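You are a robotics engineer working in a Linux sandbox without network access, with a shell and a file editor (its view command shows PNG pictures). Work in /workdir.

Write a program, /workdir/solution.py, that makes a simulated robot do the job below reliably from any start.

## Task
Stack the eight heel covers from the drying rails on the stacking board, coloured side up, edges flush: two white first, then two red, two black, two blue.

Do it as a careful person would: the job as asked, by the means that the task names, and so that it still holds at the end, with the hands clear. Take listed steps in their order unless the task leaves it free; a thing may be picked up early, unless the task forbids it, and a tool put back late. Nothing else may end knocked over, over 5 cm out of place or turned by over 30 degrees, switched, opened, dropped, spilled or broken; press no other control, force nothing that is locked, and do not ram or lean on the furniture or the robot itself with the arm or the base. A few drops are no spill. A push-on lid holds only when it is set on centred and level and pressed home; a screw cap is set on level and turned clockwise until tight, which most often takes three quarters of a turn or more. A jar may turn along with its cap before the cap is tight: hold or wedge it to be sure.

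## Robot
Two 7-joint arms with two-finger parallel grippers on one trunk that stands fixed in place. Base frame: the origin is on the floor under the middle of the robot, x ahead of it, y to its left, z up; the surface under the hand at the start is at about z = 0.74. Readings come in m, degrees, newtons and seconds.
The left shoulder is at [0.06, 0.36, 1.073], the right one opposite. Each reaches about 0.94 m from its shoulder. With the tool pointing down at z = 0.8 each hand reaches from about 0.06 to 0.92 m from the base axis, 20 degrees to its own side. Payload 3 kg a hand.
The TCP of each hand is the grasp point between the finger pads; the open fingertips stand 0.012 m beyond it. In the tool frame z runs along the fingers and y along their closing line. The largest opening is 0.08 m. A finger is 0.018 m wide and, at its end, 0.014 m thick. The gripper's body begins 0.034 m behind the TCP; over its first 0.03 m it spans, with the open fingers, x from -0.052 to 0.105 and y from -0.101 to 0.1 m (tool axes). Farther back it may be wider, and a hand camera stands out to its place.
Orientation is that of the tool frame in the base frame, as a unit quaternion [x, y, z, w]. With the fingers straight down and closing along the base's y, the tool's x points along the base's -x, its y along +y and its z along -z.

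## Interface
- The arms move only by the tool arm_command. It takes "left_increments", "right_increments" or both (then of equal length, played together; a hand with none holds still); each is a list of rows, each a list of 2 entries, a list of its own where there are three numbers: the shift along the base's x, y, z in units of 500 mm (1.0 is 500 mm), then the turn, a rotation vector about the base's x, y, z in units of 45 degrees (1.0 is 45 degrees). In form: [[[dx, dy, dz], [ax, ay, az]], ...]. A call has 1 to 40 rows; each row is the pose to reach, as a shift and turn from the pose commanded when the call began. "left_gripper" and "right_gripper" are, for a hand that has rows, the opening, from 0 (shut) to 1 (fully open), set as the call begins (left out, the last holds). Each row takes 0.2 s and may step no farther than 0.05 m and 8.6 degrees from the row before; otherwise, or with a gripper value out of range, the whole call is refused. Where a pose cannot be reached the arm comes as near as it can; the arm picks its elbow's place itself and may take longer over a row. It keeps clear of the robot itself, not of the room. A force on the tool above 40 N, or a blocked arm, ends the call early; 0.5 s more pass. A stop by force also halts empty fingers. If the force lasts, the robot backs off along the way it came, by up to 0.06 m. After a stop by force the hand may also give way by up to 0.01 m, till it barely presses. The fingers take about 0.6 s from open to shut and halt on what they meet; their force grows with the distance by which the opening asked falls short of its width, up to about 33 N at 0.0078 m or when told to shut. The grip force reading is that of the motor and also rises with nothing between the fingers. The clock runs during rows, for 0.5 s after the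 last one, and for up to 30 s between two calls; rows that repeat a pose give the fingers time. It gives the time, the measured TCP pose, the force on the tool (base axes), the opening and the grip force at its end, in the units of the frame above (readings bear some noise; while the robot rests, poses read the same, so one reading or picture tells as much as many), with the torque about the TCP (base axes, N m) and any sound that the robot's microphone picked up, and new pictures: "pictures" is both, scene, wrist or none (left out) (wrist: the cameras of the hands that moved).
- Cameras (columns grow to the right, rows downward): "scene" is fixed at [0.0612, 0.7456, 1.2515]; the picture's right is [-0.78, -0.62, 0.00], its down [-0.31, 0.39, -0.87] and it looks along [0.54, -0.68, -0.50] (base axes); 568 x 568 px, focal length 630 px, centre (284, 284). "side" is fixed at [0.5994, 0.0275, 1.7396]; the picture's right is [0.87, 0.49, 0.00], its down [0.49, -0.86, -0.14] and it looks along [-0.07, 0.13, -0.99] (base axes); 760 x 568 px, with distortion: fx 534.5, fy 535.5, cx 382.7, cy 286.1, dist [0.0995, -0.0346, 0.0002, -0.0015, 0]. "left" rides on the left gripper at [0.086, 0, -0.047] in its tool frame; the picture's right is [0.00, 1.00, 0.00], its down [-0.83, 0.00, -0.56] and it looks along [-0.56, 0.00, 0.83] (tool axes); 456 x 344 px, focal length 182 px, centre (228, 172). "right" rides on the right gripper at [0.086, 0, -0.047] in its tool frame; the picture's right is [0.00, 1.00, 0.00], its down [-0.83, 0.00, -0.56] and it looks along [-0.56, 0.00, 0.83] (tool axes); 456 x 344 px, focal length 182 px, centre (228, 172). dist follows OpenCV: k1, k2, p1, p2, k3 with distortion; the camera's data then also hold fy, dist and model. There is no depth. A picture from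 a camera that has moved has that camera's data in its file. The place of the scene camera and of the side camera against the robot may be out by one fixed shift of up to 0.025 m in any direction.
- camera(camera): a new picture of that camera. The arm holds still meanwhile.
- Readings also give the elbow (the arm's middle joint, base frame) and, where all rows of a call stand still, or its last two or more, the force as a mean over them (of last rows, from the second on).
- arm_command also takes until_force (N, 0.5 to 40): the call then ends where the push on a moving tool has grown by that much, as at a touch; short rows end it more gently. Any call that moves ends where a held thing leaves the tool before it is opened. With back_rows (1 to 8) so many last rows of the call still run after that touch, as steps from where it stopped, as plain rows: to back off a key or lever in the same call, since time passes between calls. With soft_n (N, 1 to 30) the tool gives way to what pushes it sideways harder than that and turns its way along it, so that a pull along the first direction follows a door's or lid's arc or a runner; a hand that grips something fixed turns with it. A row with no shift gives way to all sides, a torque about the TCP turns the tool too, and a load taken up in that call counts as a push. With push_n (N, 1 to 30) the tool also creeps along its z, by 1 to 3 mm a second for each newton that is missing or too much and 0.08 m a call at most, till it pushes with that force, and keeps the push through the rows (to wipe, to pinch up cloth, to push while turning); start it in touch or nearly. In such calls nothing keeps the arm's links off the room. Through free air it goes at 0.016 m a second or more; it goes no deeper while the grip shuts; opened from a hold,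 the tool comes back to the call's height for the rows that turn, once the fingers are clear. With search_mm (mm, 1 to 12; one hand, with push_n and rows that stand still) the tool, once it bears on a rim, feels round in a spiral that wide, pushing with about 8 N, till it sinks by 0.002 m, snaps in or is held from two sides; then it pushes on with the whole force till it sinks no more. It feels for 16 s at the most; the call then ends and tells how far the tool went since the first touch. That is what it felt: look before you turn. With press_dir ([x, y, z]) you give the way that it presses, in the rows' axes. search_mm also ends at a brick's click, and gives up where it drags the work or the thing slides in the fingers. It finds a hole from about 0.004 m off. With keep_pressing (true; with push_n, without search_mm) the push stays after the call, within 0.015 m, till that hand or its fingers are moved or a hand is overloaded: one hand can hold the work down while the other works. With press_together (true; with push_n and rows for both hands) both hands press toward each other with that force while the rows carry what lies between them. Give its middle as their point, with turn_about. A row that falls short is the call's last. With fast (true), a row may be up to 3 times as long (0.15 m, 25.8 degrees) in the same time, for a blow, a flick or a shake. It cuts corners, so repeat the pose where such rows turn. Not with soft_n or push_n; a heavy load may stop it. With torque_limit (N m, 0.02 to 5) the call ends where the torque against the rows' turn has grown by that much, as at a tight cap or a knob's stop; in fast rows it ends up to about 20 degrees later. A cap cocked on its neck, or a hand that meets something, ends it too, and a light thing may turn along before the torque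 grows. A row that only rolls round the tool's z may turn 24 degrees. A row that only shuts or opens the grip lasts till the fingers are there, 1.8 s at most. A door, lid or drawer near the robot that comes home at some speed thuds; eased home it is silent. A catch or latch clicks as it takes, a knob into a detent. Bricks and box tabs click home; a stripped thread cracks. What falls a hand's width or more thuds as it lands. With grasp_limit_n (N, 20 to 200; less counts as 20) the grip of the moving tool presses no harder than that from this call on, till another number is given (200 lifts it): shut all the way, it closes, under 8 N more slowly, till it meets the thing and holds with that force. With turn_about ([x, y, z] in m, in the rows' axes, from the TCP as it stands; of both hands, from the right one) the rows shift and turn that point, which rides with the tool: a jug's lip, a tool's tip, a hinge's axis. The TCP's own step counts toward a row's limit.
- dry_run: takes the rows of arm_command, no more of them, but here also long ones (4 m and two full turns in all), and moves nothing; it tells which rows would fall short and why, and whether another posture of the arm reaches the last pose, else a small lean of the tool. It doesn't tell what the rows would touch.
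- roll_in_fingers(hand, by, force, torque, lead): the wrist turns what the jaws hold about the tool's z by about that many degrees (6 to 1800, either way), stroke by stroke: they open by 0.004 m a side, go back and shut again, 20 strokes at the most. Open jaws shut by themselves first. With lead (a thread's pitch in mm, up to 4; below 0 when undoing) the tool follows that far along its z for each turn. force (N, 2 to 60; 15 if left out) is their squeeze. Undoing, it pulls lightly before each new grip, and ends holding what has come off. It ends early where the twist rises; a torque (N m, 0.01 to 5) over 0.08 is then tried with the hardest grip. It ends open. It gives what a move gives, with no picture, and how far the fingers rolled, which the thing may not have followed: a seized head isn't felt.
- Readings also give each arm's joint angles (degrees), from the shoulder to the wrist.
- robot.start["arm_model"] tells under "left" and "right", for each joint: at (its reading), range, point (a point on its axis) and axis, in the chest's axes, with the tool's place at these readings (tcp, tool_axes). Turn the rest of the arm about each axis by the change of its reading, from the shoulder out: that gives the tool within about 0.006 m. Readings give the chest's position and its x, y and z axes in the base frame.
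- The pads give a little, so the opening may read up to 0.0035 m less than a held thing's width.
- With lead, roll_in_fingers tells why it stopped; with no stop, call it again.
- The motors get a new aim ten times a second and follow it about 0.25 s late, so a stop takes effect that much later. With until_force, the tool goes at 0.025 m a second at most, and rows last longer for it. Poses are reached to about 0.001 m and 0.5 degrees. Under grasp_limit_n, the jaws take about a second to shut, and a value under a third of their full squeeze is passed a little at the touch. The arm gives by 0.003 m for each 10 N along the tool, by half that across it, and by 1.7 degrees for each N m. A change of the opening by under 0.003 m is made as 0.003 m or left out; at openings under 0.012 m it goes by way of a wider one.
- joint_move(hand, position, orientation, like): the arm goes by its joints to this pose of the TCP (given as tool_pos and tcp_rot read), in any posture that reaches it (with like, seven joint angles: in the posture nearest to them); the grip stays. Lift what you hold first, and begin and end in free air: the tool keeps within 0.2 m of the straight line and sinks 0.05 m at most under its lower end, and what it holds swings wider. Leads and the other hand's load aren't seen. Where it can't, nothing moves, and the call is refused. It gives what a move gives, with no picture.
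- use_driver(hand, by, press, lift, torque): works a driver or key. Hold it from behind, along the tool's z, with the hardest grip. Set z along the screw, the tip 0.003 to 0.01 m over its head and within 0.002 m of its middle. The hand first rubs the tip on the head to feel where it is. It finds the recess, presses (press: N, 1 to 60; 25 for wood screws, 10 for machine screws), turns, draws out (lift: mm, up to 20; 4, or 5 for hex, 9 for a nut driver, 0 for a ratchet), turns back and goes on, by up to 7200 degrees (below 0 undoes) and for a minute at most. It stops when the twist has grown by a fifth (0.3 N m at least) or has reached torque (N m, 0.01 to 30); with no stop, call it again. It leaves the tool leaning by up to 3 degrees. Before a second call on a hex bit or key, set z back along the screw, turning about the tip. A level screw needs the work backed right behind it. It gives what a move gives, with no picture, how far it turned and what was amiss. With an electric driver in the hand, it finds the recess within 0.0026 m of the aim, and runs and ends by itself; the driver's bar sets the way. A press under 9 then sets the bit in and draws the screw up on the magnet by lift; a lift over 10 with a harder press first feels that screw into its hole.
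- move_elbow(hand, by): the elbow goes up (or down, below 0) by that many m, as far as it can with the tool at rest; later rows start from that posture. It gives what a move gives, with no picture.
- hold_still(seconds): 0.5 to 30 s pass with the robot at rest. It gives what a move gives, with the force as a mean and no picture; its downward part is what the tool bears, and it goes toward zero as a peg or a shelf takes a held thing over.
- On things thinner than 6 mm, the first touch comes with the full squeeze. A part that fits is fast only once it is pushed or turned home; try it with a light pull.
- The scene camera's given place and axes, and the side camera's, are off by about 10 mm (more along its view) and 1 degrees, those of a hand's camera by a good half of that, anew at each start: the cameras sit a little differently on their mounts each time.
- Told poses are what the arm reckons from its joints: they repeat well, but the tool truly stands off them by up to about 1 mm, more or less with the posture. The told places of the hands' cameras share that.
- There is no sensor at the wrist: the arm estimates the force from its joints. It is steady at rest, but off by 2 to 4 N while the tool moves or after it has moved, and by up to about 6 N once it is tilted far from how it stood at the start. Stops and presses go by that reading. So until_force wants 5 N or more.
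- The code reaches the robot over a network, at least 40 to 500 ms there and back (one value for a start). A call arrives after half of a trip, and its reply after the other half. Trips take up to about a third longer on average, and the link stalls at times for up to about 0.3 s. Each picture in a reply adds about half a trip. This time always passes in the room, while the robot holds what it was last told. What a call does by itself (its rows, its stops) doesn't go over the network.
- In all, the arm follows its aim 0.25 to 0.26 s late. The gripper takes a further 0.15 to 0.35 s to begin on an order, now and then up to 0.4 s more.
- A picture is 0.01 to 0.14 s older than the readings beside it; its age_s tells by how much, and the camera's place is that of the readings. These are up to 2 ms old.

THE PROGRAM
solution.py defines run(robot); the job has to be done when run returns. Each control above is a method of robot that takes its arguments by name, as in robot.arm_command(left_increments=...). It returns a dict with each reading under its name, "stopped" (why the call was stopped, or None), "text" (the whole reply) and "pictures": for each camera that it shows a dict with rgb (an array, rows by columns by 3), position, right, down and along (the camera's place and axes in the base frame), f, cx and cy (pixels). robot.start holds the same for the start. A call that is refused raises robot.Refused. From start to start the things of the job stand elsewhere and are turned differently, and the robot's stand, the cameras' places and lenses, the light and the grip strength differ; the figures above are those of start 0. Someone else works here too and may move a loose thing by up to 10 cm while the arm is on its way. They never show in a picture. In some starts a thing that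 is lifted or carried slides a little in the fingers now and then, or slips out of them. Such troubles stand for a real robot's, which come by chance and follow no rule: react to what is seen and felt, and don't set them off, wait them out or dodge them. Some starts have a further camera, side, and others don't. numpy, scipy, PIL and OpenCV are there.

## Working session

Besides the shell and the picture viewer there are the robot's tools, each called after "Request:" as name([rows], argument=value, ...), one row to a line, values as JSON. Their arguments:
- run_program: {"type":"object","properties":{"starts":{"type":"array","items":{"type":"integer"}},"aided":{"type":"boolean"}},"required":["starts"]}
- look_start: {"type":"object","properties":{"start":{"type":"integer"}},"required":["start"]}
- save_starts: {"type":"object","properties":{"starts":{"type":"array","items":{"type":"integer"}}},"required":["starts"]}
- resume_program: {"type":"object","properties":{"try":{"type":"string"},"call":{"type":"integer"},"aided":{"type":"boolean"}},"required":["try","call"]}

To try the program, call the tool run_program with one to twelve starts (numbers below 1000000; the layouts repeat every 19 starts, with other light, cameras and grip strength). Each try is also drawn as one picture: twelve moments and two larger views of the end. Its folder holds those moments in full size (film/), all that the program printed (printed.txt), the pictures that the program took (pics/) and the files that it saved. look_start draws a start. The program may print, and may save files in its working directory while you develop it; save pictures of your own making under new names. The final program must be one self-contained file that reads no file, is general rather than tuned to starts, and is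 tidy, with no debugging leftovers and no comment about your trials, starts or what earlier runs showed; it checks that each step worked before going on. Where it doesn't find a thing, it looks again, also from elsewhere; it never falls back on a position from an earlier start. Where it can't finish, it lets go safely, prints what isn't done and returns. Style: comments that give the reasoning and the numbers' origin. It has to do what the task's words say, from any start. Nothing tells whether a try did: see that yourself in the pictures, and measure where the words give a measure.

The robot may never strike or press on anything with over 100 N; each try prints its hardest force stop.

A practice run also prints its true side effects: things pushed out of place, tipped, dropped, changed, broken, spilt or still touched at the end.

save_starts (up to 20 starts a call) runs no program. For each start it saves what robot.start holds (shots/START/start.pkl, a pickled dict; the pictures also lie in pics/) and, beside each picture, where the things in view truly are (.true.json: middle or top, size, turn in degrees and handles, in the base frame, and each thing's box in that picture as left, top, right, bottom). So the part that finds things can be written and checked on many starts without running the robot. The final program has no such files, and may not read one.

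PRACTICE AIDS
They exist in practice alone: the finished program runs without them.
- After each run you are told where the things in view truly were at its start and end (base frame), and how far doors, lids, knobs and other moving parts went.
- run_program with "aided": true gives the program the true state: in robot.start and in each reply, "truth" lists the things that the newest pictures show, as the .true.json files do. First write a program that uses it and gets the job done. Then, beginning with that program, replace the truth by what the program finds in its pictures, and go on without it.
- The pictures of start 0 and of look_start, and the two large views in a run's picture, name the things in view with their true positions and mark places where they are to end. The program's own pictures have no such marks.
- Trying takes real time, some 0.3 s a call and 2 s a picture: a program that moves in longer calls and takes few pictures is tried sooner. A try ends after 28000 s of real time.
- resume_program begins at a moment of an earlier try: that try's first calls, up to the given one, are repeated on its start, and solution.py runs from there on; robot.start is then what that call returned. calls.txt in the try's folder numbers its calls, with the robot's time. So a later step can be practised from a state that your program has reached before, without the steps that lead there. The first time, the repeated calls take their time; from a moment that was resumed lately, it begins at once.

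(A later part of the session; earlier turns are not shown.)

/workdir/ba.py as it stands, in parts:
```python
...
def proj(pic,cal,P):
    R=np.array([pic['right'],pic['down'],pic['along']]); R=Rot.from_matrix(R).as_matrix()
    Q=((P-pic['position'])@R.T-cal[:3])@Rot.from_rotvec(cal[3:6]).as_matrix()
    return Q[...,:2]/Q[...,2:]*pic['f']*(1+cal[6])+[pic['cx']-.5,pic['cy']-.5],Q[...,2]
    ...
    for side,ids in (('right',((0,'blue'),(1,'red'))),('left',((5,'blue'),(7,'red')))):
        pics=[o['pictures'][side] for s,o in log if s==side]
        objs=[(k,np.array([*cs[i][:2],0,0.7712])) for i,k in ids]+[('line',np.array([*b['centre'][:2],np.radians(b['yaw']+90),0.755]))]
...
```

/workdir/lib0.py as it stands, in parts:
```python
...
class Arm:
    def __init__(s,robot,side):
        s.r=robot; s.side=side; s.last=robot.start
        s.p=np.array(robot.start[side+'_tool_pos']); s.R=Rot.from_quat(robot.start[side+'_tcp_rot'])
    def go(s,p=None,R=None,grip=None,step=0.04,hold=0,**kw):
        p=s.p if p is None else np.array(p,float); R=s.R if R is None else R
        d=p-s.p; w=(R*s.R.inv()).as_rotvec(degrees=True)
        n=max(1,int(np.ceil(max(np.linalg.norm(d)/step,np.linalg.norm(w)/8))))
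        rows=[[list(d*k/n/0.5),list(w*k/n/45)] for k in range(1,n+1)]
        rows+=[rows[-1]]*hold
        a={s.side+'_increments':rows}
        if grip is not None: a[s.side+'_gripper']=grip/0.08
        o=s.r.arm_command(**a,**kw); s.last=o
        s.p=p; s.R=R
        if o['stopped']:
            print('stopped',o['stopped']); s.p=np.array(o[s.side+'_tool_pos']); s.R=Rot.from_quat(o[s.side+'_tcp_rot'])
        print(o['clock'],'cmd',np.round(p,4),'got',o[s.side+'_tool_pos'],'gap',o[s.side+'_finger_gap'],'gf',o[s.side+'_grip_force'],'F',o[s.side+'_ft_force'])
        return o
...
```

```bash
cd /workdir; ls . runs; cat > vis.py <<'E'
import cv2
import numpy as np
from scipy.interpolate import CubicSpline
from scipy.ndimage import gaussian_filter1d
from scipy.optimize import least_squares
from scipy.spatial.transform import Rotation as Rot

MM = 0.001


def cover_outline():
    """Points and outward normals of a cover's edge, measured from close pictures.

    The cover's own frame: x along its length, y toward the bulging edge, origin in
    the middle of the waist, where the fingers take it.
    """
    def arc(x, y, at):
        curve = CubicSpline(np.r_[-np.array(x[:0:-1]), x], np.r_[y[:0:-1], y])
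        return np.c_[at, curve(at)]

    outer = arc([0, 12, 24, 36, 48, 60, 71], [19.1, 18.2, 15.0, 10.1, 3.5, -4.8, -14.2],
                np.linspace(1.2, 69.0, 26))
    end = [[70.4, -19.5], [69.7, -21.6], [68.8, -23.5], [66.6, -25.9], [63.3, -27.6], [60.0, -29.5],
           [58.4, -31.5]]
    inner = arc([0, 9, 18, 28, 38, 48, 57], [-18.4, -19.2, -21.1, -23.8, -27.3, -31.0, -33.5],
                np.linspace(55.0, 1.2, 20))
    points = np.vstack([outer, end, inner])
    along = np.vstack([np.gradient(np.array(part), axis=0) for part in (outer, end, inner)])
    normals = along[:, ::-1] * [-1, 1] / np.linalg.norm(along, axis=1, keepdims=True)
    return np.vstack([points, points[::-1] * [-1, 1]]) * MM, np.vstack([normals, normals[::-1] * [-1, 1]])


EDGE, NORMAL = cover_outline()
MIDLINE = np.array([[x, 0.5 - 0.0062 * x * x] for x in np.linspace(-55, 55, 23)]) * MM

# A pose is [x, y, yaw, z, pitch, roll, droop]: the last three are the slopes along and
# across the cover and how far its tips hang down.
X, Y, YAW, Z, PITCH, ROLL, DROOP = range(7)


def flat_pose(x, y, yaw, z, droop=0.0):
    return np.array([x, y, yaw, z, 0.0, 0.0, droop])


def turn2(angle):
    return np.array([[np.cos(angle), -np.sin(angle)], [np.sin(angle), np.cos(angle)]])


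def wrap(angle):
    return (angle + np.pi) % (2 * np.pi) - np.pi


def place_points(pose, points):
    """Base-frame places of points given in the cover's own frame."""
    u, v = points.T
    z = pose[Z] + pose[PITCH] * u + pose[ROLL] * v - pose[DROOP] * (u / 0.071) ** 2
    flat = points * np.sqrt(np.clip(1 - pose[[PITCH, ROLL]] ** 2, 0.1, 1))
    return np.c_[flat @ turn2(pose[YAW]).T + pose[:2], z]


def mismatch(a, b):
    """How far the edge of a cover at pose a lies from that at pose b at most, seen from above."""
    return np.linalg.norm(EDGE @ (turn2(a[YAW]) - turn2(b[YAW])).T + a[:2] - b[:2], axis=1).max()


class View:
    """A picture of a hand camera, with the true pose of that camera."""

    def __init__(self, reply, side, mount):
        picture = reply["pictures"][side]
        self.rgb = picture["rgb"].astype(np.float32)
        self.f = np.array([picture["f"], picture.get("fy", picture["f"])])
        self.centre = np.array([picture["cx"], picture["cy"]]) - 0.5  # pixel middles count from 0
        self.told_place = np.array(picture["position"])
        self.told_axes = Rot.from_matrix(np.array([picture[k] for k in ("right", "down", "along")]).T)
        self.tcp = np.array(reply[side + "_tool_pos"])
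        self.tool = Rot.from_quat(reply[side + "_tcp_rot"])
        self.gap = reply[side + "_finger_gap"]
        self.set_mount(mount)

    def set_mount(self, mount):
        """mount: the shift and the rotation vector by which the camera sits off, in its own axes."""
        self.place = self.told_place + self.told_axes.apply(mount[:3])
        self.axes = (self.told_axes * Rot.from_rotvec(mount[3:])).as_matrix()

    def project(self, points):
        seen = (points - self.place) @ self.axes
        return seen[..., :2] / np.maximum(seen[..., 2:], 0.005) * self.f + self.centre

    def clear(self):
        """1 where the picture shows the room, 0 on the fingers and at the picture's rim."""
        mask = np.zeros(self.rgb.shape[:2], np.uint8)
        mask[2:-2, 2:-2] = 1
        for sign in (-1, 1):
            for z0, z1, outer in ((0.013, -0.011, 0.015), (-0.010, -0.04, 0.030)):
                corners = [[x, sign * (self.gap / 2 + y), z] for x in (-0.011, 0.011)
                           for z, ys in ((z0, (-0.002, 0.015)), (z1, (-0.002, outer))) for y in ys]
                pixels = self.project(self.tcp + self.tool.apply(corners))
                cv2.fillConvexPoly(mask, cv2.convexHull(np.round(pixels).astype(np.int32)), 0)
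        return mask

    def sample(self, pixels, image=None, how=cv2.INTER_CUBIC):
        pixels = np.clip(np.atleast_3d(pixels.T).T, -9999, 9999).astype(np.float32)
        return cv2.remap(self.rgb if image is None else image, pixels[..., 0], pixels[..., 1], how)

    def from_above(self, z, centre, half, cell):
        """The plane at height z as seen from straight above: picture, valid cells, x and y of the cells."""
        xs, ys = (np.arange(c - h, c + h, cell) for c, h in zip(centre, half))
        gx, gy = np.meshgrid(xs, ys)
        pixels = self.project(np.dstack([gx, gy, np.full_like(gx, z)]))
        return self.sample(pixels, how=cv2.INTER_LINEAR), self.sample(pixels, self.clear(), cv2.INTER_NEAREST), xs, ys


def search(view, z, centre, half, most=8):
    """Rough poses of all cover-shaped contours at height z, best first, with scores up to 1.

    Only the direction of edges counts, so any colour on any ground is found, the drawn line too.
    """
    cell = 1.5 * MM
    top, valid, xs, ys = view.from_above(z, centre, np.array(half) + 0.075, cell)
    top = cv2.GaussianBlur(np.log(top + 20), (0, 0), 0.7)
    gx, gy = cv2.Sobel(top, cv2.CV_32F, 1, 0) / 8, cv2.Sobel(top, cv2.CV_32F, 0, 1) / 8
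    xx, yy, xy = (cv2.GaussianBlur(m.sum(2), (0, 0), 0.8) for m in (gx * gx, gy * gy, gx * gy))
    weight = cv2.erode(valid, np.ones((5, 5), np.uint8)) / (xx + yy + 0.03 ** 2)
    field = [cv2.GaussianBlur(m * weight, (0, 0), 1.0) for m in (xx - yy, 2 * xy)]
    best = np.full(valid.shape, -1.0, np.float32)
    best_yaw = np.zeros(valid.shape)
    r = int(0.075 / cell) + 1
    for yaw in np.radians(np.arange(0, 360, 3)):
        col, row = (np.round(EDGE @ turn2(yaw).T / cell).astype(int) + r).T
        doubled = 2 * (np.arctan2(NORMAL[:, 1], NORMAL[:, 0]) + yaw)
        score = 0
        for part, wanted in zip(field, (np.cos(doubled), np.sin(doubled))):
            kernel = np.zeros((2 * r + 1, 2 * r + 1), np.float32)
            np.add.at(kernel, (row, col), wanted / len(EDGE))
            score = score + cv2.filter2D(part, -1, kernel, borderType=cv2.BORDER_CONSTANT)
        best_yaw[score > best] = yaw
        best = np.maximum(best, score)
    best[:r - 1], best[1 - r:], best[:, :r - 1], best[:, 1 - r:] = -1, -1, -1, -1
    found = []
    while len(found) < most and best.max() > 0.25:
        row, col = np.unravel_index(best.argmax(), best.shape)
        found.append((float(best[row, col]), flat_pose(xs[col], ys[row], wrap(best_yaw[row, col]), z)))
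        cv2.circle(best, (int(col), int(row)), int(0.02 / cell), -1, -1)
    return found


def colour_at(view, pose):
    """The name of the colour inside a contour; "wood" also stands for a cover's tan back."""
    pixels = view.project(place_points(pose, MIDLINE))
    seen = view.sample(pixels, view.clear(), cv2.INTER_NEAREST).ravel() > 0
    if seen.sum() < 6:
        return None
    r, g, b = np.median(view.sample(pixels).reshape(-1, 3)[seen], axis=0) + 1
    if r > 1.6 * g:
        return "red"
    if b > 1.45 * r:
        return "blue"
    if r > 1.2 * b and g > 70:
        return "wood"
    return "white" if g > 120 else "black"


def find_edges(view, pose, colour, reach):
    """Where the edge (for "wood": the drawn line) lies within reach pixels of where the pose puts it.

    Gives the indices of the outline points that were seen, their pixels and the edge's normals there.
    """
    at = view.project(place_points(pose, EDGE))
    ahead = view.project(place_points(pose, EDGE + NORMAL[:, ::-1] * [-1e-4, 1e-4])) - at
    outward = view.project(place_points(pose, EDGE + NORMAL * 1e-4)) - at
    normal = ahead[:, ::-1] * [-1, 1] / (np.linalg.norm(ahead, axis=1, keepdims=True) + 1e-12)
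    normal *= np.sign((normal * outward).sum(1, keepdims=True))
    step = 0.25
    offsets = np.arange(-reach - 2, reach + 2.01, step)
    pixels = at[:, None] + offsets[None, :, None] * normal[:, None]
    tangent = normal[:, None, ::-1] * [-1, 1]
    profile = sum(view.sample(pixels + k * tangent) for k in (-1, 0, 1)) / 3  # averaged against grain
    r, g, b = np.moveaxis(profile, 2, 0)
    if colour == "wood":
        strength = gaussian_filter1d(r + g, 4, axis=1, order=2) * 3
    elif colour == "black":
        strength = np.linalg.norm(gaussian_filter1d(profile, 3, axis=1, order=1), axis=2)
        strength /= 1 + (np.maximum.accumulate(r + g + b - np.median((r + g + b)[:, :6], axis=1)[:, None], 1) / 150) ** 2
    else:
        # Each measure is high on that leather, and low on wood, bench and the other leathers.
        measure = {"red": r - g - np.abs(g - b), "blue": b - (r + g) / 2, "white": b}[colour]
        strength = -gaussian_filter1d(measure, 3, axis=1, order=1)
    strength[:, :7] = strength[:, -7:] = 0
    rows = np.arange(len(at))
    k = (strength * np.exp(-0.5 * (offsets / reach) ** 2)).argmax(1).clip(2, len(offsets) - 3)
    for _ in range(2):  # climb to the very peak, which the weighting shifts a little
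        k = (k + np.argmax([strength[rows, k + d] for d in (-1, 0, 1)], axis=0) - 1).clip(2, len(offsets) - 3)
    left, peak, right = (strength[rows, k + d] for d in (-1, 0, 1))
    offset = offsets[k] + step * np.clip(0.5 * (left - right) / np.minimum(left - 2 * peak + right, -1e-9), -1, 1)
    visible = view.sample(pixels[:, ::4], view.clear(), cv2.INTER_NEAREST).min(1) > 0
    good = visible & (peak > 0.7) & (np.abs(offset) < reach)
    return np.flatnonzero(good), (at + offset[:, None] * normal)[good], normal[good]


def edge_errors(view, pose, edges, swell=0.0):
    index, pixels, normals = edges
    return ((view.project(place_points(pose, EDGE[index])) - pixels) * normals).sum(1) + swell


def fit(view, guess, colour, spread, reaches=(7, 4, 2.5, 2)):
    """Refine a pose on the picture's edges. spread: how far each entry may plausibly be off.

    Gives the pose and the share of the outline that agrees with it within a pixel.
    """
    spread = np.r_[spread, 0.3]  # the last unknown: by how many pixels glare swells the contour
    shift = np.zeros(8)
    for reach in reaches:
        edges = find_edges(view, guess + (shift * spread)[:7], colour, reach)
        if len(edges[0]) < 20:
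            return guess, 0.0
        scale = max(0.3, reach / 6)

        def residuals(s):
            e = edge_errors(view, guess + (s * spread)[:7], edges, s[7] * spread[7]) / scale
            return np.r_[np.sign(e) * np.sqrt(np.log1p(e * e)), s]  # Cauchy loss: stray edges count little

        shift = least_squares(residuals, shift, method="lm", x_scale=1.0, diff_step=None, max_nfev=200).x
    pose = guess + (shift * spread)[:7]
    return pose, float((np.abs(edge_errors(view, pose, edges, shift[7] * spread[7])) < 1.0).sum() / len(EDGE))
E
cat > t_search.py <<'E'
from vis import *
import pickle,time,json,glob
np.set_printoptions(precision=1,suppress=True,linewidth=150)
for s in range(19):
    d=pickle.load(open(f'shots/{s}/start.pkl','rb'))
    for side in ('right',):
        v=View(d,side,np.zeros(6)); t=time.time()
        f=search(v,0.765,[0.6,v.tcp[1]],[0.2,0.3],10)
        print(s,side,round(time.time()-t,1),' '.join(f"{colour_at(v,p)}:{sc:.2f}@{p[1]:.2f}/{np.degrees(p[2]):.0f}" for sc,p in f))
E
python t_search.py
```

```text
.:
ba.pkl
ba.py
blue.npy
lib0.py
m_left.png
m_right.png
m_scene.png
mm.py
mont.py
pics
runs
shape0.py
shots
solution.py
start0
summ.py
v.png
z1.png

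runs:
002_start4
003_start0
004_start0
004_start7
0 right 2.2 white:0.94@-0.05/0 wood:0.82@0.09/174 red:0.78@-0.21/0 blue:0.74@-0.28/0 black:0.71@-0.13/0 black:0.67@0.25/0 white:0.65@-0.05/-12 white:0.64@-0.05/12 wood:0.59@0.10/162 wood:0.59@0.09/-174
1 right 2.2 wood:0.80@0.05/21 wood:0.61@0.05/9 wood:0.58@0.04/33 white:0.53@-0.11/0 wood:0.52@0.09/9 wood:0.52@0.01/21 wood:0.51@0.08/21 wood:0.50@0.05/-6 wood:0.48@0.07/33 wood:0.47@0.02/15
2 right 2.2 white:0.93@-0.15/0 red:0.70@-0.30/0 blue:0.68@0.22/0 white:0.67@-0.15/-12 wood:0.67@-0.00/-15 white:0.63@-0.15/12 black:0.54@-0.22/0 wood:0.53@0.25/-6 black:0.53@0.14/0 wood:0.53@-0.00/-3
3 right 2.2 white:0.93@-0.15/0 red:0.82@-0.31/0 wood:0.82@0.01/30 blue:0.81@-0.39/0 black:0.70@0.15/0 black:0.68@-0.23/0 white:0.66@-0.15/12 white:0.64@-0.15/-12 wood:0.60@0.02/18 wood:0.59@-0.01/42
4 right 2.1 white:0.94@-0.04/0 red:0.78@-0.20/0 blue:0.78@0.34/0 wood:0.74@0.11/-141 black:0.71@-0.12/0 black:0.68@0.26/0 white:0.68@-0.04/-12 white:0.64@-0.04/12 wood:0.54@0.10/-156 red:0.53@-0.20/-12
5 right 2.2 white:0.93@-0.15/0 wood:0.80@-0.02/24 blue:0.79@0.24/0 red:0.78@-0.31/0 black:0.72@0.16/0 white:0.67@-0.15/-12 white:0.66@-0.15/12 black:0.64@-0.23/0 red:0.58@-0.31/-9 wood:0.58@-0.03/36
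6 right 2.1 white:0.91@-0.05/0 red:0.78@-0.20/0 blue:0.74@-0.28/0 wood:0.73@0.05/168 black:0.68@0.25/0 black:0.66@-0.13/0 white:0.65@-0.05/-9 black:0.60@-0.01/0 white:0.60@-0.05/12 black:0.59@-0.01/12
7 right 2.0 white:0.92@-0.15/0 red:0.79@-0.31/0 blue:0.76@-0.39/0 wood:0.74@-0.05/-180 white:0.67@-0.15/-9 white:0.66@-0.15/12 wood:0.55@-0.11/-15 wood:0.55@-0.05/-171 wood:0.55@-0.04/168 black:0.54@-0.23/0
8 right 2.0 white:0.86@-0.15/0 blue:0.74@0.25/3 black:0.65@-0.24/0 white:0.65@-0.16/-12 black:0.63@0.16/-3 white:0.63@-0.16/12 blue:0.61@0.25/-9 black:0.58@-0.12/-15 wood:0.55@-0.12/18 black:0.54@0.16/9
9 right 2.1 white:0.94@-0.15/0 red:0.80@-0.31/0 wood:0.70@-0.04/-174 black:0.70@-0.23/0 blue:0.68@-0.39/0 white:0.68@-0.15/-12 black:0.65@0.15/0 white:0.65@-0.15/12 wood:0.61@-0.11/12 wood:0.55@-0.11/-12
10 right 2.1 white:0.94@-0.10/0 blue:0.77@-0.34/0 red:0.75@-0.26/0 white:0.69@-0.10/-12 white:0.68@-0.10/12 black:0.63@0.21/0 blue:0.57@-0.34/-12 black:0.57@-0.18/0 red:0.56@-0.26/-12 wood:0.54@0.05/132
11 right 2.1 white:0.89@-0.15/0 wood:0.78@-0.02/0 red:0.72@-0.30/0 blue:0.69@0.21/0 wood:0.64@-0.03/12 blue:0.63@-0.37/0 black:0.61@0.14/0 black:0.61@-0.22/0 white:0.61@-0.15/-12 white:0.58@-0.15/12
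12 right 2.7 white:0.92@-0.05/0 wood:0.88@0.08/132 red:0.81@-0.21/0 blue:0.81@-0.29/0 black:0.70@0.26/0 white:0.67@-0.05/-12 white:0.64@-0.05/12 wood:0.63@0.09/120 wood:0.62@0.06/144 black:0.60@-0.13/0
13 right 3.2 white:0.95@-0.10/0 red:0.78@-0.26/0 blue:0.70@0.27/0 white:0.68@-0.10/-12 white:0.68@-0.10/12 wood:0.67@0.03/165 black:0.61@-0.18/0 black:0.58@0.19/0 black:0.55@0.31/9 red:0.54@-0.26/-12
14 right 3.6 white:0.94@-0.15/0 wood:0.75@-0.05/24 blue:0.74@0.22/0 red:0.72@-0.31/0 white:0.70@-0.15/-12 white:0.64@-0.15/12 black:0.63@-0.23/0 black:0.61@0.14/0 wood:0.57@-0.04/12 wood:0.56@-0.06/33
15 right 3.2 white:0.92@-0.15/0 red:0.79@-0.31/0 blue:0.77@0.24/0 wood:0.77@0.01/-15 black:0.70@-0.23/0 white:0.67@-0.15/-12 white:0.66@-0.15/12 black:0.66@0.16/0 wood:0.59@-0.11/15 wood:0.57@0.01/-6
16 right 3.3 white:0.92@-0.15/0 blue:0.79@-0.39/0 red:0.79@-0.31/0 wood:0.78@-0.01/162 black:0.70@-0.23/0 white:0.69@-0.15/-12 white:0.65@-0.15/12 black:0.65@0.16/0 blue:0.58@-0.40/-12 red:0.58@-0.32/-12
17 right 3.1 wood:0.70@-0.00/-24 white:0.61@-0.15/0 wood:0.50@-0.01/-36 white:0.50@-0.16/-12 wood:0.49@0.04/-12 wood:0.49@-0.12/-18 wood:0.49@0.00/-12 wood:0.48@0.03/-21 white:0.48@-0.17/-36 red:0.47@-0.31/0
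18 right 3.6 white:0.91@-0.15/0 red:0.78@-0.32/0 blue:0.76@0.24/0 wood:0.73@-0.04/0 white:0.68@-0.15/-9 white:0.66@-0.15/12 black:0.64@0.15/0 blue:0.59@0.23/15 red:0.58@-0.32/-12 black:0.57@-0.24/0
```

```bash
cd /workdir; cat > arm.py <<'E'


DOWN = Rot.from_quat([0, 1, 0, 0])
TIP = 0.012           # the fingertips stand this far beyond the TCP


def pointing_down(yaw):
    return Rot.from_euler("z", yaw) * DOWN


class Hand:
    """One arm, always with its fingers straight down, and its camera."""

    def __init__(self, robot, side):
        self.robot, self.side = robot, side
        self.sign = 1 if side == "left" else -1
        self.mount = np.zeros(6)
        self.reply = robot.start
        self.yaw = 0.0  # not wrapped: it also tells which way round the wrist is wound
        self.take_measured_pose()

    @property
    def measured(self):
        return np.array(self.reply[self.side + "_tool_pos"])

    @property
    def measured_turn(self):
        return Rot.from_quat(self.reply[self.side + "_tcp_rot"])

    @property
    def gap(self):
        return self.reply[self.side + "_finger_gap"]

    def take_measured_pose(self):
        self.place, self.turn = self.measured, self.measured_turn
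        self.yaw += (self.turn * pointing_down(self.yaw).inv()).as_rotvec()[2]

    def send(self, places, turns, gap=None, **options):
        """Play rows given as poses in the base frame."""
        rows = [[((p - self.place) / 0.5).tolist(), ((r * self.turn.inv()).as_rotvec(degrees=True) / 45).tolist()]
                for p, r in zip(places, turns)]
        options[self.side + "_increments"] = rows
        if gap is not None:
            options[self.side + "_gripper"] = gap / 0.08
        self.reply = self.robot.arm_command(**options)
        self.place, self.turn = places[-1], turns[-1]

    def move(self, place, yaw=None, step=0.035, rest=0, gap=None, **options):
        """Go in a straight line, easing in and out. Tells whether the hand got there."""
        place, yaw = np.array(place, float), self.yaw if yaw is None else yaw
        start, start_yaw = self.place, self.yaw
        lean = (self.turn * pointing_down(start_yaw).inv()).as_rotvec()
        # The eased path is up to pi/2 times as fast as its mean; a row may turn by 8.6 degrees.
        count = max(np.linalg.norm(place - start) / step, abs(yaw - start_yaw) / np.radians(8))
        count = max(1, int(np.ceil(count * np.pi / 2)))
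        shares = np.r_[0.5 - 0.5 * np.cos(np.pi * np.arange(1, count + 1) / count), np.ones(rest)]
        for first in range(0, len(shares), 30):
            part = shares[first:first + 30]
            last = first + 30 >= len(shares)
            self.send([start + s * (place - start) for s in part],
                      [Rot.from_rotvec(lean * (1 - s)) * pointing_down(start_yaw + s * (yaw - start_yaw)) for s in part],
                      gap, **(options if last else {}))
            self.yaw = start_yaw + part[-1] * (yaw - start_yaw)
            off_turn = (self.measured_turn * self.turn.inv()).magnitude()
            if self.reply["stopped"] or np.linalg.norm(self.measured - self.place) > 0.003 or off_turn > 0.03:
                self.take_measured_pose()  # after a stop or a short row, the robot counts from where it is
                return False
        return True

    def set_gap(self, gap, **options):
        self.send([self.place], [self.turn], gap, **options)

    def look(self, place=None, yaw=None, **options):
        """A picture from rest; the rows that stand still let the picture's age do no harm."""
        self.move(self.place if place is None else place, yaw, rest=2, pictures="wrist", **options)
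        if self.side not in self.reply["pictures"]:
            self.reply = self.robot.camera(camera=self.side)
        return View(self.reply, self.side, self.mount)


def calibrate(views, guess):
    """The camera's true mount, from views of the drawn outline, whose height is known.

    Gives the mount, the outline's pose and the worst view's share of agreeing edge.
    """
    spread = np.array([0.006] * 3 + [0.012] * 3)  # what the data sheet allows the mount
    # First fit each view on its own, since the told camera poses are too far off for a joint start.
    edges = []
    for view in views:
        rough = [p for _, p in search(view, guess[Z], guess[:2], (0.03, 0.03), 4)]
        fits = [fit(view, p, "wood", [0.01, 0.01, 0.1, 0.01, 0.02, 0.02, 1e-6], (9, 6, 4, 2.5)) for p in rough]
        if not fits:
            return np.zeros(6), guess, 0.0
        edges.append(find_edges(view, max(fits, key=lambda f: f[1])[0], "wood", 2))

    def errors(x):
        for view in views:
            view.set_mount(x[:6] * spread)
        pose = guess + np.r_[x[6:9] * 0.01, np.zeros(4)]
        return pose, [edge_errors(view, pose, e) for view, e in zip(views, edges)]

    x = least_squares(lambda x: np.r_[np.concatenate(errors(x)[1]) / 0.4, x[:6]], np.zeros(9), loss="soft_l1").x
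    pose, left_over = errors(x)
    return x[:6] * spread, pose, min((np.abs(e) < 1.0).sum() / len(EDGE) for e in left_over)
E
cat > dev.py <<'E'

import pickle
class Logged:
    def __init__(s,r): s._r=r; s.log=[('start',{},r.start)]; s.start=r.start; s.Refused=r.Refused; s.notes=[]
    def __getattr__(s,n):
        f=getattr(s._r,n)
        def g(**k):
            o=f(**k); s.log.append((n,k,o)); return o
        return g
    def note(s,*a):
        s.notes.append(f'[{len(s.log)-1}] '+' '.join(np.array2string(x,precision=2,suppress_small=True,max_line_width=200) if isinstance(x,np.ndarray) else str(x) for x in a))
    def save(s):
        pickle.dump(s.log,open('log.pkl','wb')); open('notes.txt','w').write('\n'.join(s.notes)+'\n')
def mmdeg(p): return np.array(p)*[1e3,1e3,57.296,1e3,57.296,57.296,1e3]
def near(o,p):
    t=[t for t in o.get('truth',[]) if t['name']=='heel cover']
    if not t: return None
    t=min(t,key=lambda t:np.linalg.norm(np.array(t['centre'])-p)); return t['centre'],t['own_corners'],t['top_z'],t['lies_open']
E
cat > e2.py <<'E'
def run(robot):
    robot=Logged(robot)
    try: exp(robot)
    finally: robot.save()
def exp(robot):
    N=robot.note
    T=robot.start['truth']
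    cs=sorted([t['centre'] for t in T if t['name']=='heel cover'],key=lambda c:c[1])
    b=[t for t in T if t['name']=='stacking board'][0]
    H={s:Hand(robot,s) for s in ('right','left')}
    def park(h):
        h.move([*h.place[:2],max(h.place[2],0.86)]); h.move([cs[0][0]-0.03,b['centre'][1]+h.sign*0.36,0.92],0)
    for h in H.values(): park(h)
    for h in H.values():
        c=np.array(b['centre'][:2]); 
        v=h.look([c[0],c[1],0.9],0)
        g=search(v,0.755,c,(0.03,0.03))[0][1]
        h.move([c[0],c[1],0.775])
        h.move([c[0],c[1],0.76],step=0.003,until_force=6); N('touch',h.reply['stopped'],h.measured*1e3,h.reply[h.side+'_ft_force'])
        h.reply=robot.hold_still(seconds=0.5);N('touch',h.measured*1e3,h.reply[h.side+'_ft_force'])
        h.move([c[0],c[1],0.81])
        g[Z]=0.7552
        vs=[v]+[h.look([g[0]+dx,g[1]+dy,z],np.radians(yaw)) for dx,dy,z,yaw in ((0.01,0.04,0.81,0),(-0.02,0.01,0.82,55),(-0.02,-0.01,0.82,-55),(0.01,-0.04,0.81,0))]
        h.mount,h.target,q=calibrate(vs,g); N('cal',h.side,h.mount*1e3,mmdeg(h.target),q)
        park(h)
    order=[(3,'white'),(6,'white'),(7,'red'),(1,'red'),(2,'black'),(4,'black'),(5,'blue'),(0,'blue')]
    par=[(35,4),(35,2.5),(37,3),(33,3),(36,2),(34,3),(31,3),(35,3)]
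    for n,((i,col),(gap,depth)) in enumerate(zip(order,par)):
        h=H['right' if i<4 else 'left']; tg=h.target
        flip=abs(tg[YAW])>np.pi/2; y0=-h.sign*np.pi*flip; y1=wrap(tg[YAW]-np.pi*flip)
        g=flat_pose(cs[i][0],cs[i][1]+0.0105,0,0.7707,0.0015)
        v=h.look([g[0],g[1],0.825],y0,gap=0.05)
        p,q=fit(v,g,col,[.004,.004,.05,.002,.01,.01,.001]); N('---',n,col,gap,depth,'pick',mmdeg(p),q)
        h.move([p[0],p[1],0.7706+TIP-depth*MM],y0+p[YAW],step=0.015,rest=2); N('at',h.measured*1e3)
        h.set_gap(gap*MM,pictures='wrist'); N('closed',h.gap,h.reply[h.side+'_grip_force'],near(h.reply,h.place))
        v=h.look([p[0],p[1],0.815],step=0.012); N('lifted',h.gap,near(h.reply,h.place))
        g2=p.copy(); g2[Z]=0.815-TIP+depth*MM; g2[DROOP]=0.004
        p2,q=fit(v,g2,col,[.003,.003,.05,.002,.1,.1,.005]); N('inhand',mmdeg(p2-g2),q)
        v=h.look([tg[0],tg[1],0.815],y1); N('over',near(h.reply,h.place))
        h.move([tg[0],tg[1],0.755+n*0.0012+TIP+0.0007],step=0.012,rest=2,pictures='wrist'); N('down',h.measured*1e3,h.reply[h.side+'_ft_force'],near(h.reply,h.place))
        h.set_gap(0.046)
        v=h.look([tg[0],tg[1],0.81],step=0.015)
        g=tg.copy(); g[Z]=0.755+(n+1)*0.0012
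        p,q=fit(v,g,col,[.004,.004,.05,.002,.005,.005,.0005]); N('placed',mmdeg(p-g),q,near(h.reply,[*tg[:2],0.78]))
        if n<7 and (order[n+1][0]<4)!=(i<4): park(h)
    park(h)
E
cat vis.py arm.py dev.py e2.py > solution.py
```

```text
(no output)
```

Request:
run_program(starts=[0], aided=true)

```text
start 0: the program ran to its end; ended at 345 s after 116 calls; force stops 0; side effects: none; picture: runs/005_start0/film.png
truly, at the start (base frame, m): heel cover middle [0.545, 0.395, 0.77], its own corners [[0.514, 0.417, 0.771], [0.488, 0.372, 0.77], [0.602, 0.372, 0.77], [0.576, 0.417, 0.771]], 100% lying open; heel cover middle [0.545, -0.057, 0.77], its own corners [[0.514, -0.035, 0.771], [0.488, -0.08, 0.77], [0.602, -0.08, 0.77], [0.576, -0.035, 0.771]], 100% lying open; heel cover middle [0.545, 0.473, 0.77], its own corners [[0.514, 0.495, 0.771], [0.488, 0.449, 0.77], [0.602, 0.45, 0.77], [0.576, 0.495, 0.771]], 100% lying open; heel cover middle [0.545, -0.213, 0.77], its own corners [[0.514, -0.191, 0.771], [0.488, -0.237, 0.77], [0.602, -0.236, 0.77], [0.576, -0.191, 0.771]], 100% lying open; heel cover middle [0.545, 0.239, 0.77], its own corners [[0.514, 0.261, 0.771], [0.488, 0.215, 0.77], [0.602, 0.216, 0.77], [0.576, 0.261, 0.771]], 100% lying open; heel cover middle [0.545, -0.135, 0.77], its own corners [[0.514, -0.113, 0.771], [0.488, -0.159, 0.77], [0.602, -0.158, 0.77], [0.576, -0.113, 0.771]], 100% lying open; heel cover middle [0.545, 0.317, 0.77], its own corners [[0.514, 0.339, 0.771], [0.488, 0.293, 0.77], [0.602, 0.294, 0.77], [0.576, 0.339, 0.771]], 100% lying open; heel cover middle [0.545, -0.291, 0.77], its own corners [[0.514, -0.269, 0.771], [0.488, -0.314, 0.77], [0.602, -0.314, 0.77], [0.576, -0.269, 0.771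]], 100% lying open; stacking board middle [0.527, 0.102, 0.747], turned 84.0 degrees
truly, at the end (base frame, m): heel cover middle [0.526, 0.104, 0.756], its own corners [[0.557, 0.082, 0.756], [0.583, 0.127, 0.757], [0.468, 0.126, 0.756], [0.495, 0.081, 0.756]], 100% lying open; heel cover middle [0.529, 0.108, 0.756], its own corners [[0.56, 0.086, 0.755], [0.586, 0.131, 0.756], [0.471, 0.131, 0.756], [0.498, 0.085, 0.755]], 100% lying open; heel cover middle [0.526, 0.102, 0.757], its own corners [[0.557, 0.079, 0.757], [0.583, 0.125, 0.758], [0.469, 0.125, 0.757], [0.495, 0.08, 0.757]], 100% lying open; heel cover middle [0.528, 0.103, 0.758], its own corners [[0.552, 0.074, 0.758], [0.589, 0.112, 0.758], [0.478, 0.139, 0.758], [0.492, 0.088, 0.759]], 100% lying open; heel cover middle [0.526, 0.103, 0.76], its own corners [[0.557, 0.081, 0.76], [0.583, 0.126, 0.76], [0.469, 0.126, 0.76], [0.495, 0.081, 0.76]], 100% lying open; heel cover middle [0.527, 0.103, 0.759], its own corners [[0.553, 0.075, 0.759], [0.588, 0.114, 0.759], [0.476, 0.137, 0.759], [0.492, 0.087, 0.76]], 100% lying open; heel cover middle [0.524, 0.104, 0.762], its own corners [[0.556, 0.081, 0.762], [0.581, 0.128, 0.761], [0.467, 0.126, 0.761], [0.494, 0.081, 0.762]], 100% lying open; heel cover middle [0.527, 0.103, 0.763], its own corners [[0.553, 0.075, 0.763], [0.587, 0.115, 0.762], [0.475, 0.136, 0.762], [0.492, 0.086, 0.763]], 100% lying open; stacking board middle [0.527, 0.102, 0.747], turned 84.0 degrees
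```

```bash
cd /workdir; cut -c1-210 runs/005_start0/notes.txt
```

```text
[7] touch stopped in row 6 (right hand): the force on the tool changed by as much as was asked; the commanded pose now lies on the row's line, as far along as the tool got [527.1 101.9 767.1] [-0.4, -0.5, 3.3]
[8] touch [527.  102.  767.2] [-0.3, -0.6, 2.7]
[13] cal right [-1.92  2.43 -2.04  6.96  0.29  1.95] [526.04  94.26 173.91 755.2    0.     0.     0.  ] 0.9622641509433962
[18] touch stopped in row 7 (left hand): the force on the tool changed by as much as was asked; the commanded pose now lies on the row's line, as far along as the tool got [526.9 102.3 767.1] [0.2, 0.5, 1.5]
[19] touch [526.9 102.2 767.1] [-0.2, 0.6, 1.7]
[24] cal left [ 4.58  6.51 -3.49 -2.22 -2.5  -2.23] [525.87  94.11 173.88 755.2    0.     0.     0.  ] 0.9433962264150944
[28] --- 0 white 35 4 pick [545.31 -47.66  -0.26 771.45  -0.4   -0.32   1.76] 1.0
[29] at [544.8 -48.1 778.2]
[30] closed 0.0351 0.9 ([0.545, -0.058, 0.77], [[0.514, -0.035, 0.771], [0.488, -0.081, 0.77], [0.602, -0.08, 0.77], [0.576, -0.035, 0.771]], 0.771, 1.0)
[31] lifted 0.0351 ([0.546, -0.057, 0.803], [[0.515, -0.035, 0.801], [0.489, -0.08, 0.806], [0.602, -0.08, 0.806], [0.576, -0.035, 0.802]], 0.807, 1.0)
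[31] inhand [ 1.3  -0.69  3.06 -2.07  1.91 -3.74 -6.6 ] 0.49056603773584906
[33] over ([0.527, 0.103, 0.803], [[0.552, 0.077, 0.802], [0.586, 0.115, 0.787], [0.48, 0.135, 0.823], [0.492, 0.088, 0.804]], 0.823, 1.0)
[34] down [526.1  94.  768.2] [-0.2, -0.1, 4.4] ([0.528, 0.104, 0.761], [[0.553, 0.077, 0.758], [0.587, 0.117, 0.755], [0.481, 0.135, 0.78], [0.492, 0.088, 0.759]], 0.78, 1.0)
[36] placed [ 1.99  3.6   5.94 -0.5  -0.38  0.13 -0.73] 0.8113207547169812 ([0.529, 0.108, 0.756], [[0.56, 0.086, 0.756], [0.586, 0.131, 0.756], [0.471, 0.131, 0.756], [0.498, 0.085, 0.756]], 0.756, 1.0)
[40] --- 1 white 35 2.5 pick [545.47 404.55  -0.27 771.39  -0.26  -0.21   1.65] 0.9622641509433962
[41] at [545.9 404.5 780.3]
[42] closed 0.0351 0.5 ([0.545, 0.395, 0.77], [[0.514, 0.417, 0.771], [0.488, 0.371, 0.77], [0.602, 0.372, 0.77], [0.576, 0.417, 0.771]], 0.771, 1.0)
[43] lifted 0.0351 ([0.545, 0.395, 0.807], [[0.514, 0.417, 0.81], [0.488, 0.373, 0.801], [0.602, 0.373, 0.8], [0.576, 0.417, 0.81]], 0.813, 1.0)
[43] inhand [-1.34  1.2  -0.4   4.43 -3.    6.69  4.74] 0.49056603773584906
[45] over ([0.525, 0.103, 0.803], [[0.555, 0.081, 0.815], [0.581, 0.121, 0.792], [0.47, 0.126, 0.794], [0.495, 0.081, 0.804]], 0.815, 1.0)
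[46] down [525.4  94.1 768.9] [-0.1, 0.8, 2.0] ([0.525, 0.104, 0.761], [[0.555, 0.082, 0.769], [0.581, 0.125, 0.756], [0.468, 0.127, 0.757], [0.495, 0.082, 0.759]], 0.769, 1.0)
[48] placed [-1.73  2.06  6.13  3.89  0.65  0.22  1.06] 0.5283018867924528 ([0.526, 0.104, 0.757], [[0.557, 0.082, 0.757], [0.583, 0.127, 0.757], [0.468, 0.126, 0.757], [0.495, 0.081, 0.756]], 0.757, 1.0)
[50] --- 2 red 37 3 pick [545.27 482.82  -0.24 771.6   -0.46  -0.05   2.08] 0.9716981132075472
[51] at [545.1 482.9 779.5]
[52] closed 0.0373 0.3 ([0.545, 0.474, 0.77], [[0.514, 0.496, 0.771], [0.488, 0.451, 0.77], [0.602, 0.451, 0.77], [0.576, 0.496, 0.771]], 0.771, 1.0)
[53] lifted 0.037 ([0.545, 0.473, 0.803], [[0.514, 0.496, 0.803], [0.488, 0.45, 0.803], [0.602, 0.45, 0.802], [0.576, 0.496, 0.803]], 0.806, 1.0)
[53] inhand [ 0.1   0.1   1.07 -1.31  0.67 -0.86 -1.53] 0.5849056603773585
[55] over ([0.527, 0.103, 0.801], [[0.558, 0.08, 0.807], [0.578, 0.125, 0.825], [0.474, 0.125, 0.778], [0.497, 0.082, 0.798]], 0.826, 1.0)
[56] down [525.6  94.  770.2] [0.2, 0.8, 3.1] ([0.525, 0.104, 0.761], [[0.557, 0.082, 0.759], [0.58, 0.127, 0.771], [0.469, 0.127, 0.757], [0.495, 0.082, 0.759]], 0.771, 1.0)
[58] placed [-0.8  -2.63  5.84 -0.24 -0.4   0.09  0.07] 0.8962264150943396 ([0.526, 0.102, 0.758], [[0.557, 0.079, 0.758], [0.583, 0.125, 0.758], [0.468, 0.125, 0.758], [0.495, 0.08, 0.757]], 0.758, 1.0)
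[62] --- 3 red 33 3 pick [ 545.51 -203.56   -0.26  771.6    -0.34    0.11    1.84] 1.0
[63] at [ 545.4 -204.   778.9]
[64] closed 0.0332 0.0 ([0.545, -0.213, 0.77], [[0.514, -0.191, 0.771], [0.488, -0.237, 0.77], [0.602, -0.236, 0.77], [0.576, -0.19, 0.771]], 0.771, 1.0)
[65] lifted 0.0332 ([0.545, -0.212, 0.808], [[0.515, -0.19, 0.812], [0.489, -0.234, 0.801], [0.602, -0.233, 0.801], [0.576, -0.19, 0.812]], 0.815, 1.0)
[65] inhand [-2.39  1.34 -2.66  3.29 -4.35  9.16  5.07] 0.46226415094339623
[67] over ([0.528, 0.102, 0.807], [[0.553, 0.076, 0.804], [0.587, 0.114, 0.792], [0.475, 0.13, 0.8], [0.496, 0.088, 0.823]], 0.823, 1.0)
[68] down [526.3  93.8 771.2] [0.5, -0.4, 2.3] ([0.529, 0.102, 0.765], [[0.553, 0.076, 0.761], [0.59, 0.114, 0.759], [0.476, 0.131, 0.756], [0.496, 0.088, 0.779]], 0.779, 1.0)
[70] placed [-1.12 -1.28 -7.7   0.17 -0.12  0.3   0.06] 0.6886792452830188 ([0.528, 0.103, 0.759], [[0.552, 0.074, 0.758], [0.589, 0.112, 0.759], [0.477, 0.139, 0.758], [0.492, 0.088, 0.759]], 0.759, 1.0)
[72] --- 4 black 36 2 pick [ 545.39 -125.58   -0.37  771.35   -0.17    0.51    1.25] 0.9339622641509434
[73] at [ 545.1 -125.6  780. ]
[74] closed 0.0362 0.3 ([0.545, -0.135, 0.77], [[0.514, -0.113, 0.771], [0.488, -0.158, 0.77], [0.602, -0.158, 0.77], [0.576, -0.112, 0.771]], 0.771, 1.0)
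[75] lifted 0.0362 ([0.545, -0.135, 0.802], [[0.515, -0.113, 0.801], [0.488, -0.158, 0.804], [0.602, -0.158, 0.803], [0.576, -0.113, 0.801]], 0.805, 1.0)
[75] inhand [ 0.06 -0.45  1.21 -2.31  0.61 -3.44 -3.12] 0.5377358490566038
[77] over ([0.527, 0.103, 0.801], [[0.552, 0.076, 0.799], [0.585, 0.114, 0.782], [0.481, 0.135, 0.823], [0.492, 0.087, 0.804]], 0.824, 1.0)
[78] down [525.7  93.7 772.1] [0.8, 0.4, 2.4] ([0.528, 0.104, 0.764], [[0.552, 0.076, 0.761], [0.588, 0.115, 0.759], [0.48, 0.137, 0.777], [0.492, 0.088, 0.762]], 0.778, 1.0)
[80] placed [-0.78 -1.84 -6.15 -1.79 -0.36  0.04 -0.29] 0.9150943396226415 ([0.527, 0.103, 0.76], [[0.553, 0.075, 0.759], [0.588, 0.114, 0.76], [0.476, 0.137, 0.759], [0.492, 0.087, 0.76]], 0.76, 1.0)
[84] --- 5 black 34 3 pick [545.29 248.63  -0.33 771.07  -0.06   0.27   1.48] 0.9339622641509434
[85] at [545.1 248.5 779.3]
[86] closed 0.0343 0.1 ([0.545, 0.239, 0.773], [[0.514, 0.261, 0.775], [0.488, 0.217, 0.768], [0.602, 0.217, 0.768], [0.576, 0.262, 0.775]], 0.779, 1.0)
[87] lifted 0.0343 ([0.545, 0.239, 0.808], [[0.515, 0.261, 0.811], [0.488, 0.217, 0.801], [0.602, 0.218, 0.801], [0.576, 0.262, 0.811]], 0.814, 1.0)
[87] inhand [-1.5   1.43 -1.52  3.13 -3.99  7.47  4.58] 0.49056603773584906
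[89] over ([0.525, 0.102, 0.806], [[0.556, 0.081, 0.814], [0.58, 0.122, 0.791], [0.469, 0.126, 0.802], [0.495, 0.081, 0.809]], 0.815, 1.0)
[90] down [525.4  93.8 773.6] [0.3, 1.1, 1.6] ([0.525, 0.103, 0.766], [[0.556, 0.081, 0.773], [0.581, 0.125, 0.758], [0.469, 0.126, 0.761], [0.495, 0.082, 0.767]], 0.774, 1.0)
[92] placed [-0.98 -1.82 -6.03 -3.18 -0.17 -0.09 -0.42] 0.5566037735849056 ([0.526, 0.103, 0.761], [[0.557, 0.081, 0.76], [0.583, 0.126, 0.76], [0.469, 0.126, 0.761], [0.495, 0.081, 0.76]], 0.761, 1.0)
[94] --- 6 blue 31 3 pick [545.14 326.77  -0.23 771.21  -0.09   0.03   1.79] 0.9811320754716981
[95] at [544.6 326.4 779.5]
[96] closed 0.0313 0.2 ([0.545, 0.318, 0.774], [[0.515, 0.34, 0.777], [0.488, 0.295, 0.768], [0.602, 0.295, 0.768], [0.575, 0.34, 0.777]], 0.781, 1.0)
[97] lifted 0.0313 ([0.545, 0.319, 0.809], [[0.515, 0.34, 0.813], [0.488, 0.297, 0.801], [0.602, 0.297, 0.801], [0.576, 0.34, 0.813]], 0.816, 1.0)
[97] inhand [-1.09  2.43 -1.6   5.41 -3.99  9.88  4.76] 0.4528301886792453
[99] over ([0.525, 0.103, 0.81], [[0.557, 0.081, 0.811], [0.578, 0.123, 0.789], [0.469, 0.125, 0.82], [0.496, 0.081, 0.814]], 0.82, 1.0)
[100] down [524.9  94.  774.8] [0.3, 1.7, 1.3] ([0.525, 0.103, 0.771], [[0.556, 0.081, 0.77], [0.579, 0.127, 0.759], [0.468, 0.125, 0.777], [0.495, 0.081, 0.773]], 0.778, 1.0)
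[102] placed [-1.13 -1.67 -5.95 -4.12 -0.18 -0.08 -0.44] 0.4339622641509434 ([0.524, 0.104, 0.762], [[0.555, 0.081, 0.762], [0.581, 0.127, 0.761], [0.467, 0.126, 0.761], [0.494, 0.081, 0.762]], 0.764, 1.0)
[106] --- 7 blue 35 3 pick [ 545.49 -281.51   -0.23  771.61   -0.12    0.04    1.68] 1.0
[107] at [ 545.3 -282.2  779.5]
[108] closed 0.0354 0.5 ([0.545, -0.292, 0.77], [[0.514, -0.269, 0.771], [0.488, -0.315, 0.77], [0.602, -0.315, 0.77], [0.576, -0.269, 0.771]], 0.771, 1.0)
[109] lifted 0.0354 ([0.546, -0.291, 0.802], [[0.515, -0.269, 0.801], [0.489, -0.314, 0.806], [0.603, -0.314, 0.805], [0.576, -0.269, 0.801]], 0.806, 1.0)
[109] inhand [ 0.48  0.14  0.96 -2.9   0.18 -6.25 -3.42] 0.5188679245283019
[111] over ([0.527, 0.103, 0.801], [[0.553, 0.077, 0.801], [0.586, 0.115, 0.786], [0.48, 0.134, 0.822], [0.492, 0.087, 0.802]], 0.822, 1.0)
[112] down [525.9  93.8 775.9] [1.1, 1.1, 3.1] ([0.528, 0.103, 0.767], [[0.553, 0.076, 0.765], [0.588, 0.115, 0.762], [0.481, 0.135, 0.784], [0.492, 0.088, 0.764]], 0.784, 1.0)
[114] placed [-1.47 -1.75 -4.55  0.03  0.08  0.31  0.52] 0.6320754716981132 ([0.527, 0.103, 0.763], [[0.553, 0.075, 0.763], [0.587, 0.115, 0.762], [0.475, 0.136, 0.762], [0.492, 0.086, 0.763]], 0.765, 1.0)
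```

```bash
cd /workdir; cat > lg.py <<'E'
import pickle,sys,numpy as np
from scipy.spatial.transform import Rotation as Rot
from PIL import Image,ImageDraw
def load(run): return pickle.load(open(f'runs/{run}/log.pkl','rb'))
def side_of(n,k): return 'left' if ('left_increments' in k or k.get('camera')=='left') else 'right'
def show(run,ids,cols=4,sc=1.0,crop=None,out='v.png'):
    L=load(run); ims=[]
    for i in ids:
        n,k,o=L[i]; s=side_of(n,k)
        if s not in o['pictures']: continue
        im=Image.fromarray(o['pictures'][s]['rgb'])
        if crop: im=im.crop(crop)
        im=im.resize((int(im.width*sc),int(im.height*sc)),Image.LANCZOS); ImageDraw.Draw(im).text((3,3),f'{i} {s}',fill=(255,255,0)); ims.append(im)
    w,h=ims[0].size; M=Image.new('RGB',(w*cols,h*((len(ims)+cols-1)//cols)))
    for i,im in enumerate(ims): M.paste(im,((i%cols)*w,(i//cols)*h))
    M.save(out)
def calls(run,a,b):
    L=load(run)
    for i in range(a,min(b,len(L))):
        n,k,o=L[i]; s=side_of(n,k); e=(Rot.from_quat(o[s+'_tcp_rot'])*Rot.from_quat([0,1,0,0]).inv()).as_euler('zyx',degrees=True)
        print(i,o['clock'],s,len(k.get(s+'_increments',[])),np.round(np.array(o[s+'_tool_pos'])*1e3,1),np.round(e,1),o[s+'_finger_gap'],o[s+'_joint angles'][6],o[s+'_ft_force'],(o['stopped'] or '')[:90])
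E
python -c "
from lg import *
calls('005_start0',28,48); show('005_start0',[30,31,33,34,36,43,45,46],4,1.0)"
```

```text
28 83.6 right 8 [544.9 -47.3 824.4] [179.8  -0.    0.2] 0.05 -135.3 [1.3, -0.4, 2.4] 
29 85.7 right 7 [544.8 -48.1 778.2] [179.8  -0.    0.2] 0.05 -133.2 [0.9, 0.2, 2.1] 
30 86.8 right 1 [544.8 -48.1 778.3] [ 1.798e+02 -1.000e-01  2.000e-01] 0.0351 -133.2 [0.9, -0.1, 2.3] 
31 88.8 right 7 [545.5 -47.9 814.5] [179.8  -0.    0.2] 0.0351 -134.6 [1.2, 0.0, -1.0] 
32 95.5 right 30 [527.1  82.4 814.3] [ 9.8  0.1 -0. ] 0.0351 25.6 [2.1, -2.4, 1.0] 
33 97.9 right 9 [525.8  94.  814.8] [-6.  -0.1 -0.3] 0.0351 41.0 [1.0, -1.2, 0.5] 
34 100.3 right 9 [526.1  94.  768.2] [-6.  -0.2 -0.2] 0.0351 40.3 [-0.2, -0.1, 4.4] 
35 101.5 right 1 [526.2  93.9 768.2] [-6.  -0.2 -0.1] 0.0459 40.2 [-0.2, -0.4, 4.5] 
36 103.4 right 7 [526.3  94.4 809.7] [-6.  -0.2 -0.2] 0.0459 41.2 [0.0, 0.3, -0.4] 
37 104.7 right 3 [525.3  94.1 859.2] [-6.  -0.2 -0.2] 0.0459 42.4 [1.5, 0.7, -0.9] 
38 108.7 right 17 [ 515.2 -258.7  919.7] [ 0.2 -0.1 -0.1] 0.0459 12.0 [-0.2, 0.0, 0.3] 
39 115.3 left 30 [542.7 408.8 831.3] [-1.68e+02  1.00e-01 -0.00e+00] 0.05 -170.2 [-1.2, 0.5, 0.1] 
40 117.5 left 8 [544.6 405.3 825.3] [-1.8e+02  1.0e-01 -0.0e+00] 0.05 -180.1 [-0.2, 2.1, 0.3] 
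41 119.5 left 7 [545.9 404.5 780.3] [1.795e+02 1.000e-01 0.000e+00] 0.05 -179.3 [-0.1, 0.1, 0.6] 
42 120.5 left 1 [545.4 404.2 780.2] [1.795e+02 1.000e-01 0.000e+00] 0.0351 -179.3 [0.1, -0.5, 0.5] 
43 122.5 left 7 [545.2 404.1 815.5] [1.795e+02 1.000e-01 0.000e+00] 0.0351 -180.5 [-0.1, 0.0, -1.4] 
44 129.2 left 30 [526.9 108.9 814.8] [-14.8   0.1  -0.1] 0.0351 3.4 [-0.5, 1.4, -0.1] 
45 131.2 left 7 [525.7  93.7 814.6] [-6.2 -0.2  0.2] 0.0351 13.1 [0.3, 3.3, 1.5] 
46 133.6 left 9 [525.4  94.1 768.9] [-6.2 -0.1  0.2] 0.0351 9.8 [-0.1, 0.8, 2.0] 
47 134.8 left 1 [525.4  94.  768.9] [-6.2 -0.1  0.2] 0.0462 9.8 [-0.1, 0.9, 1.9] 
```

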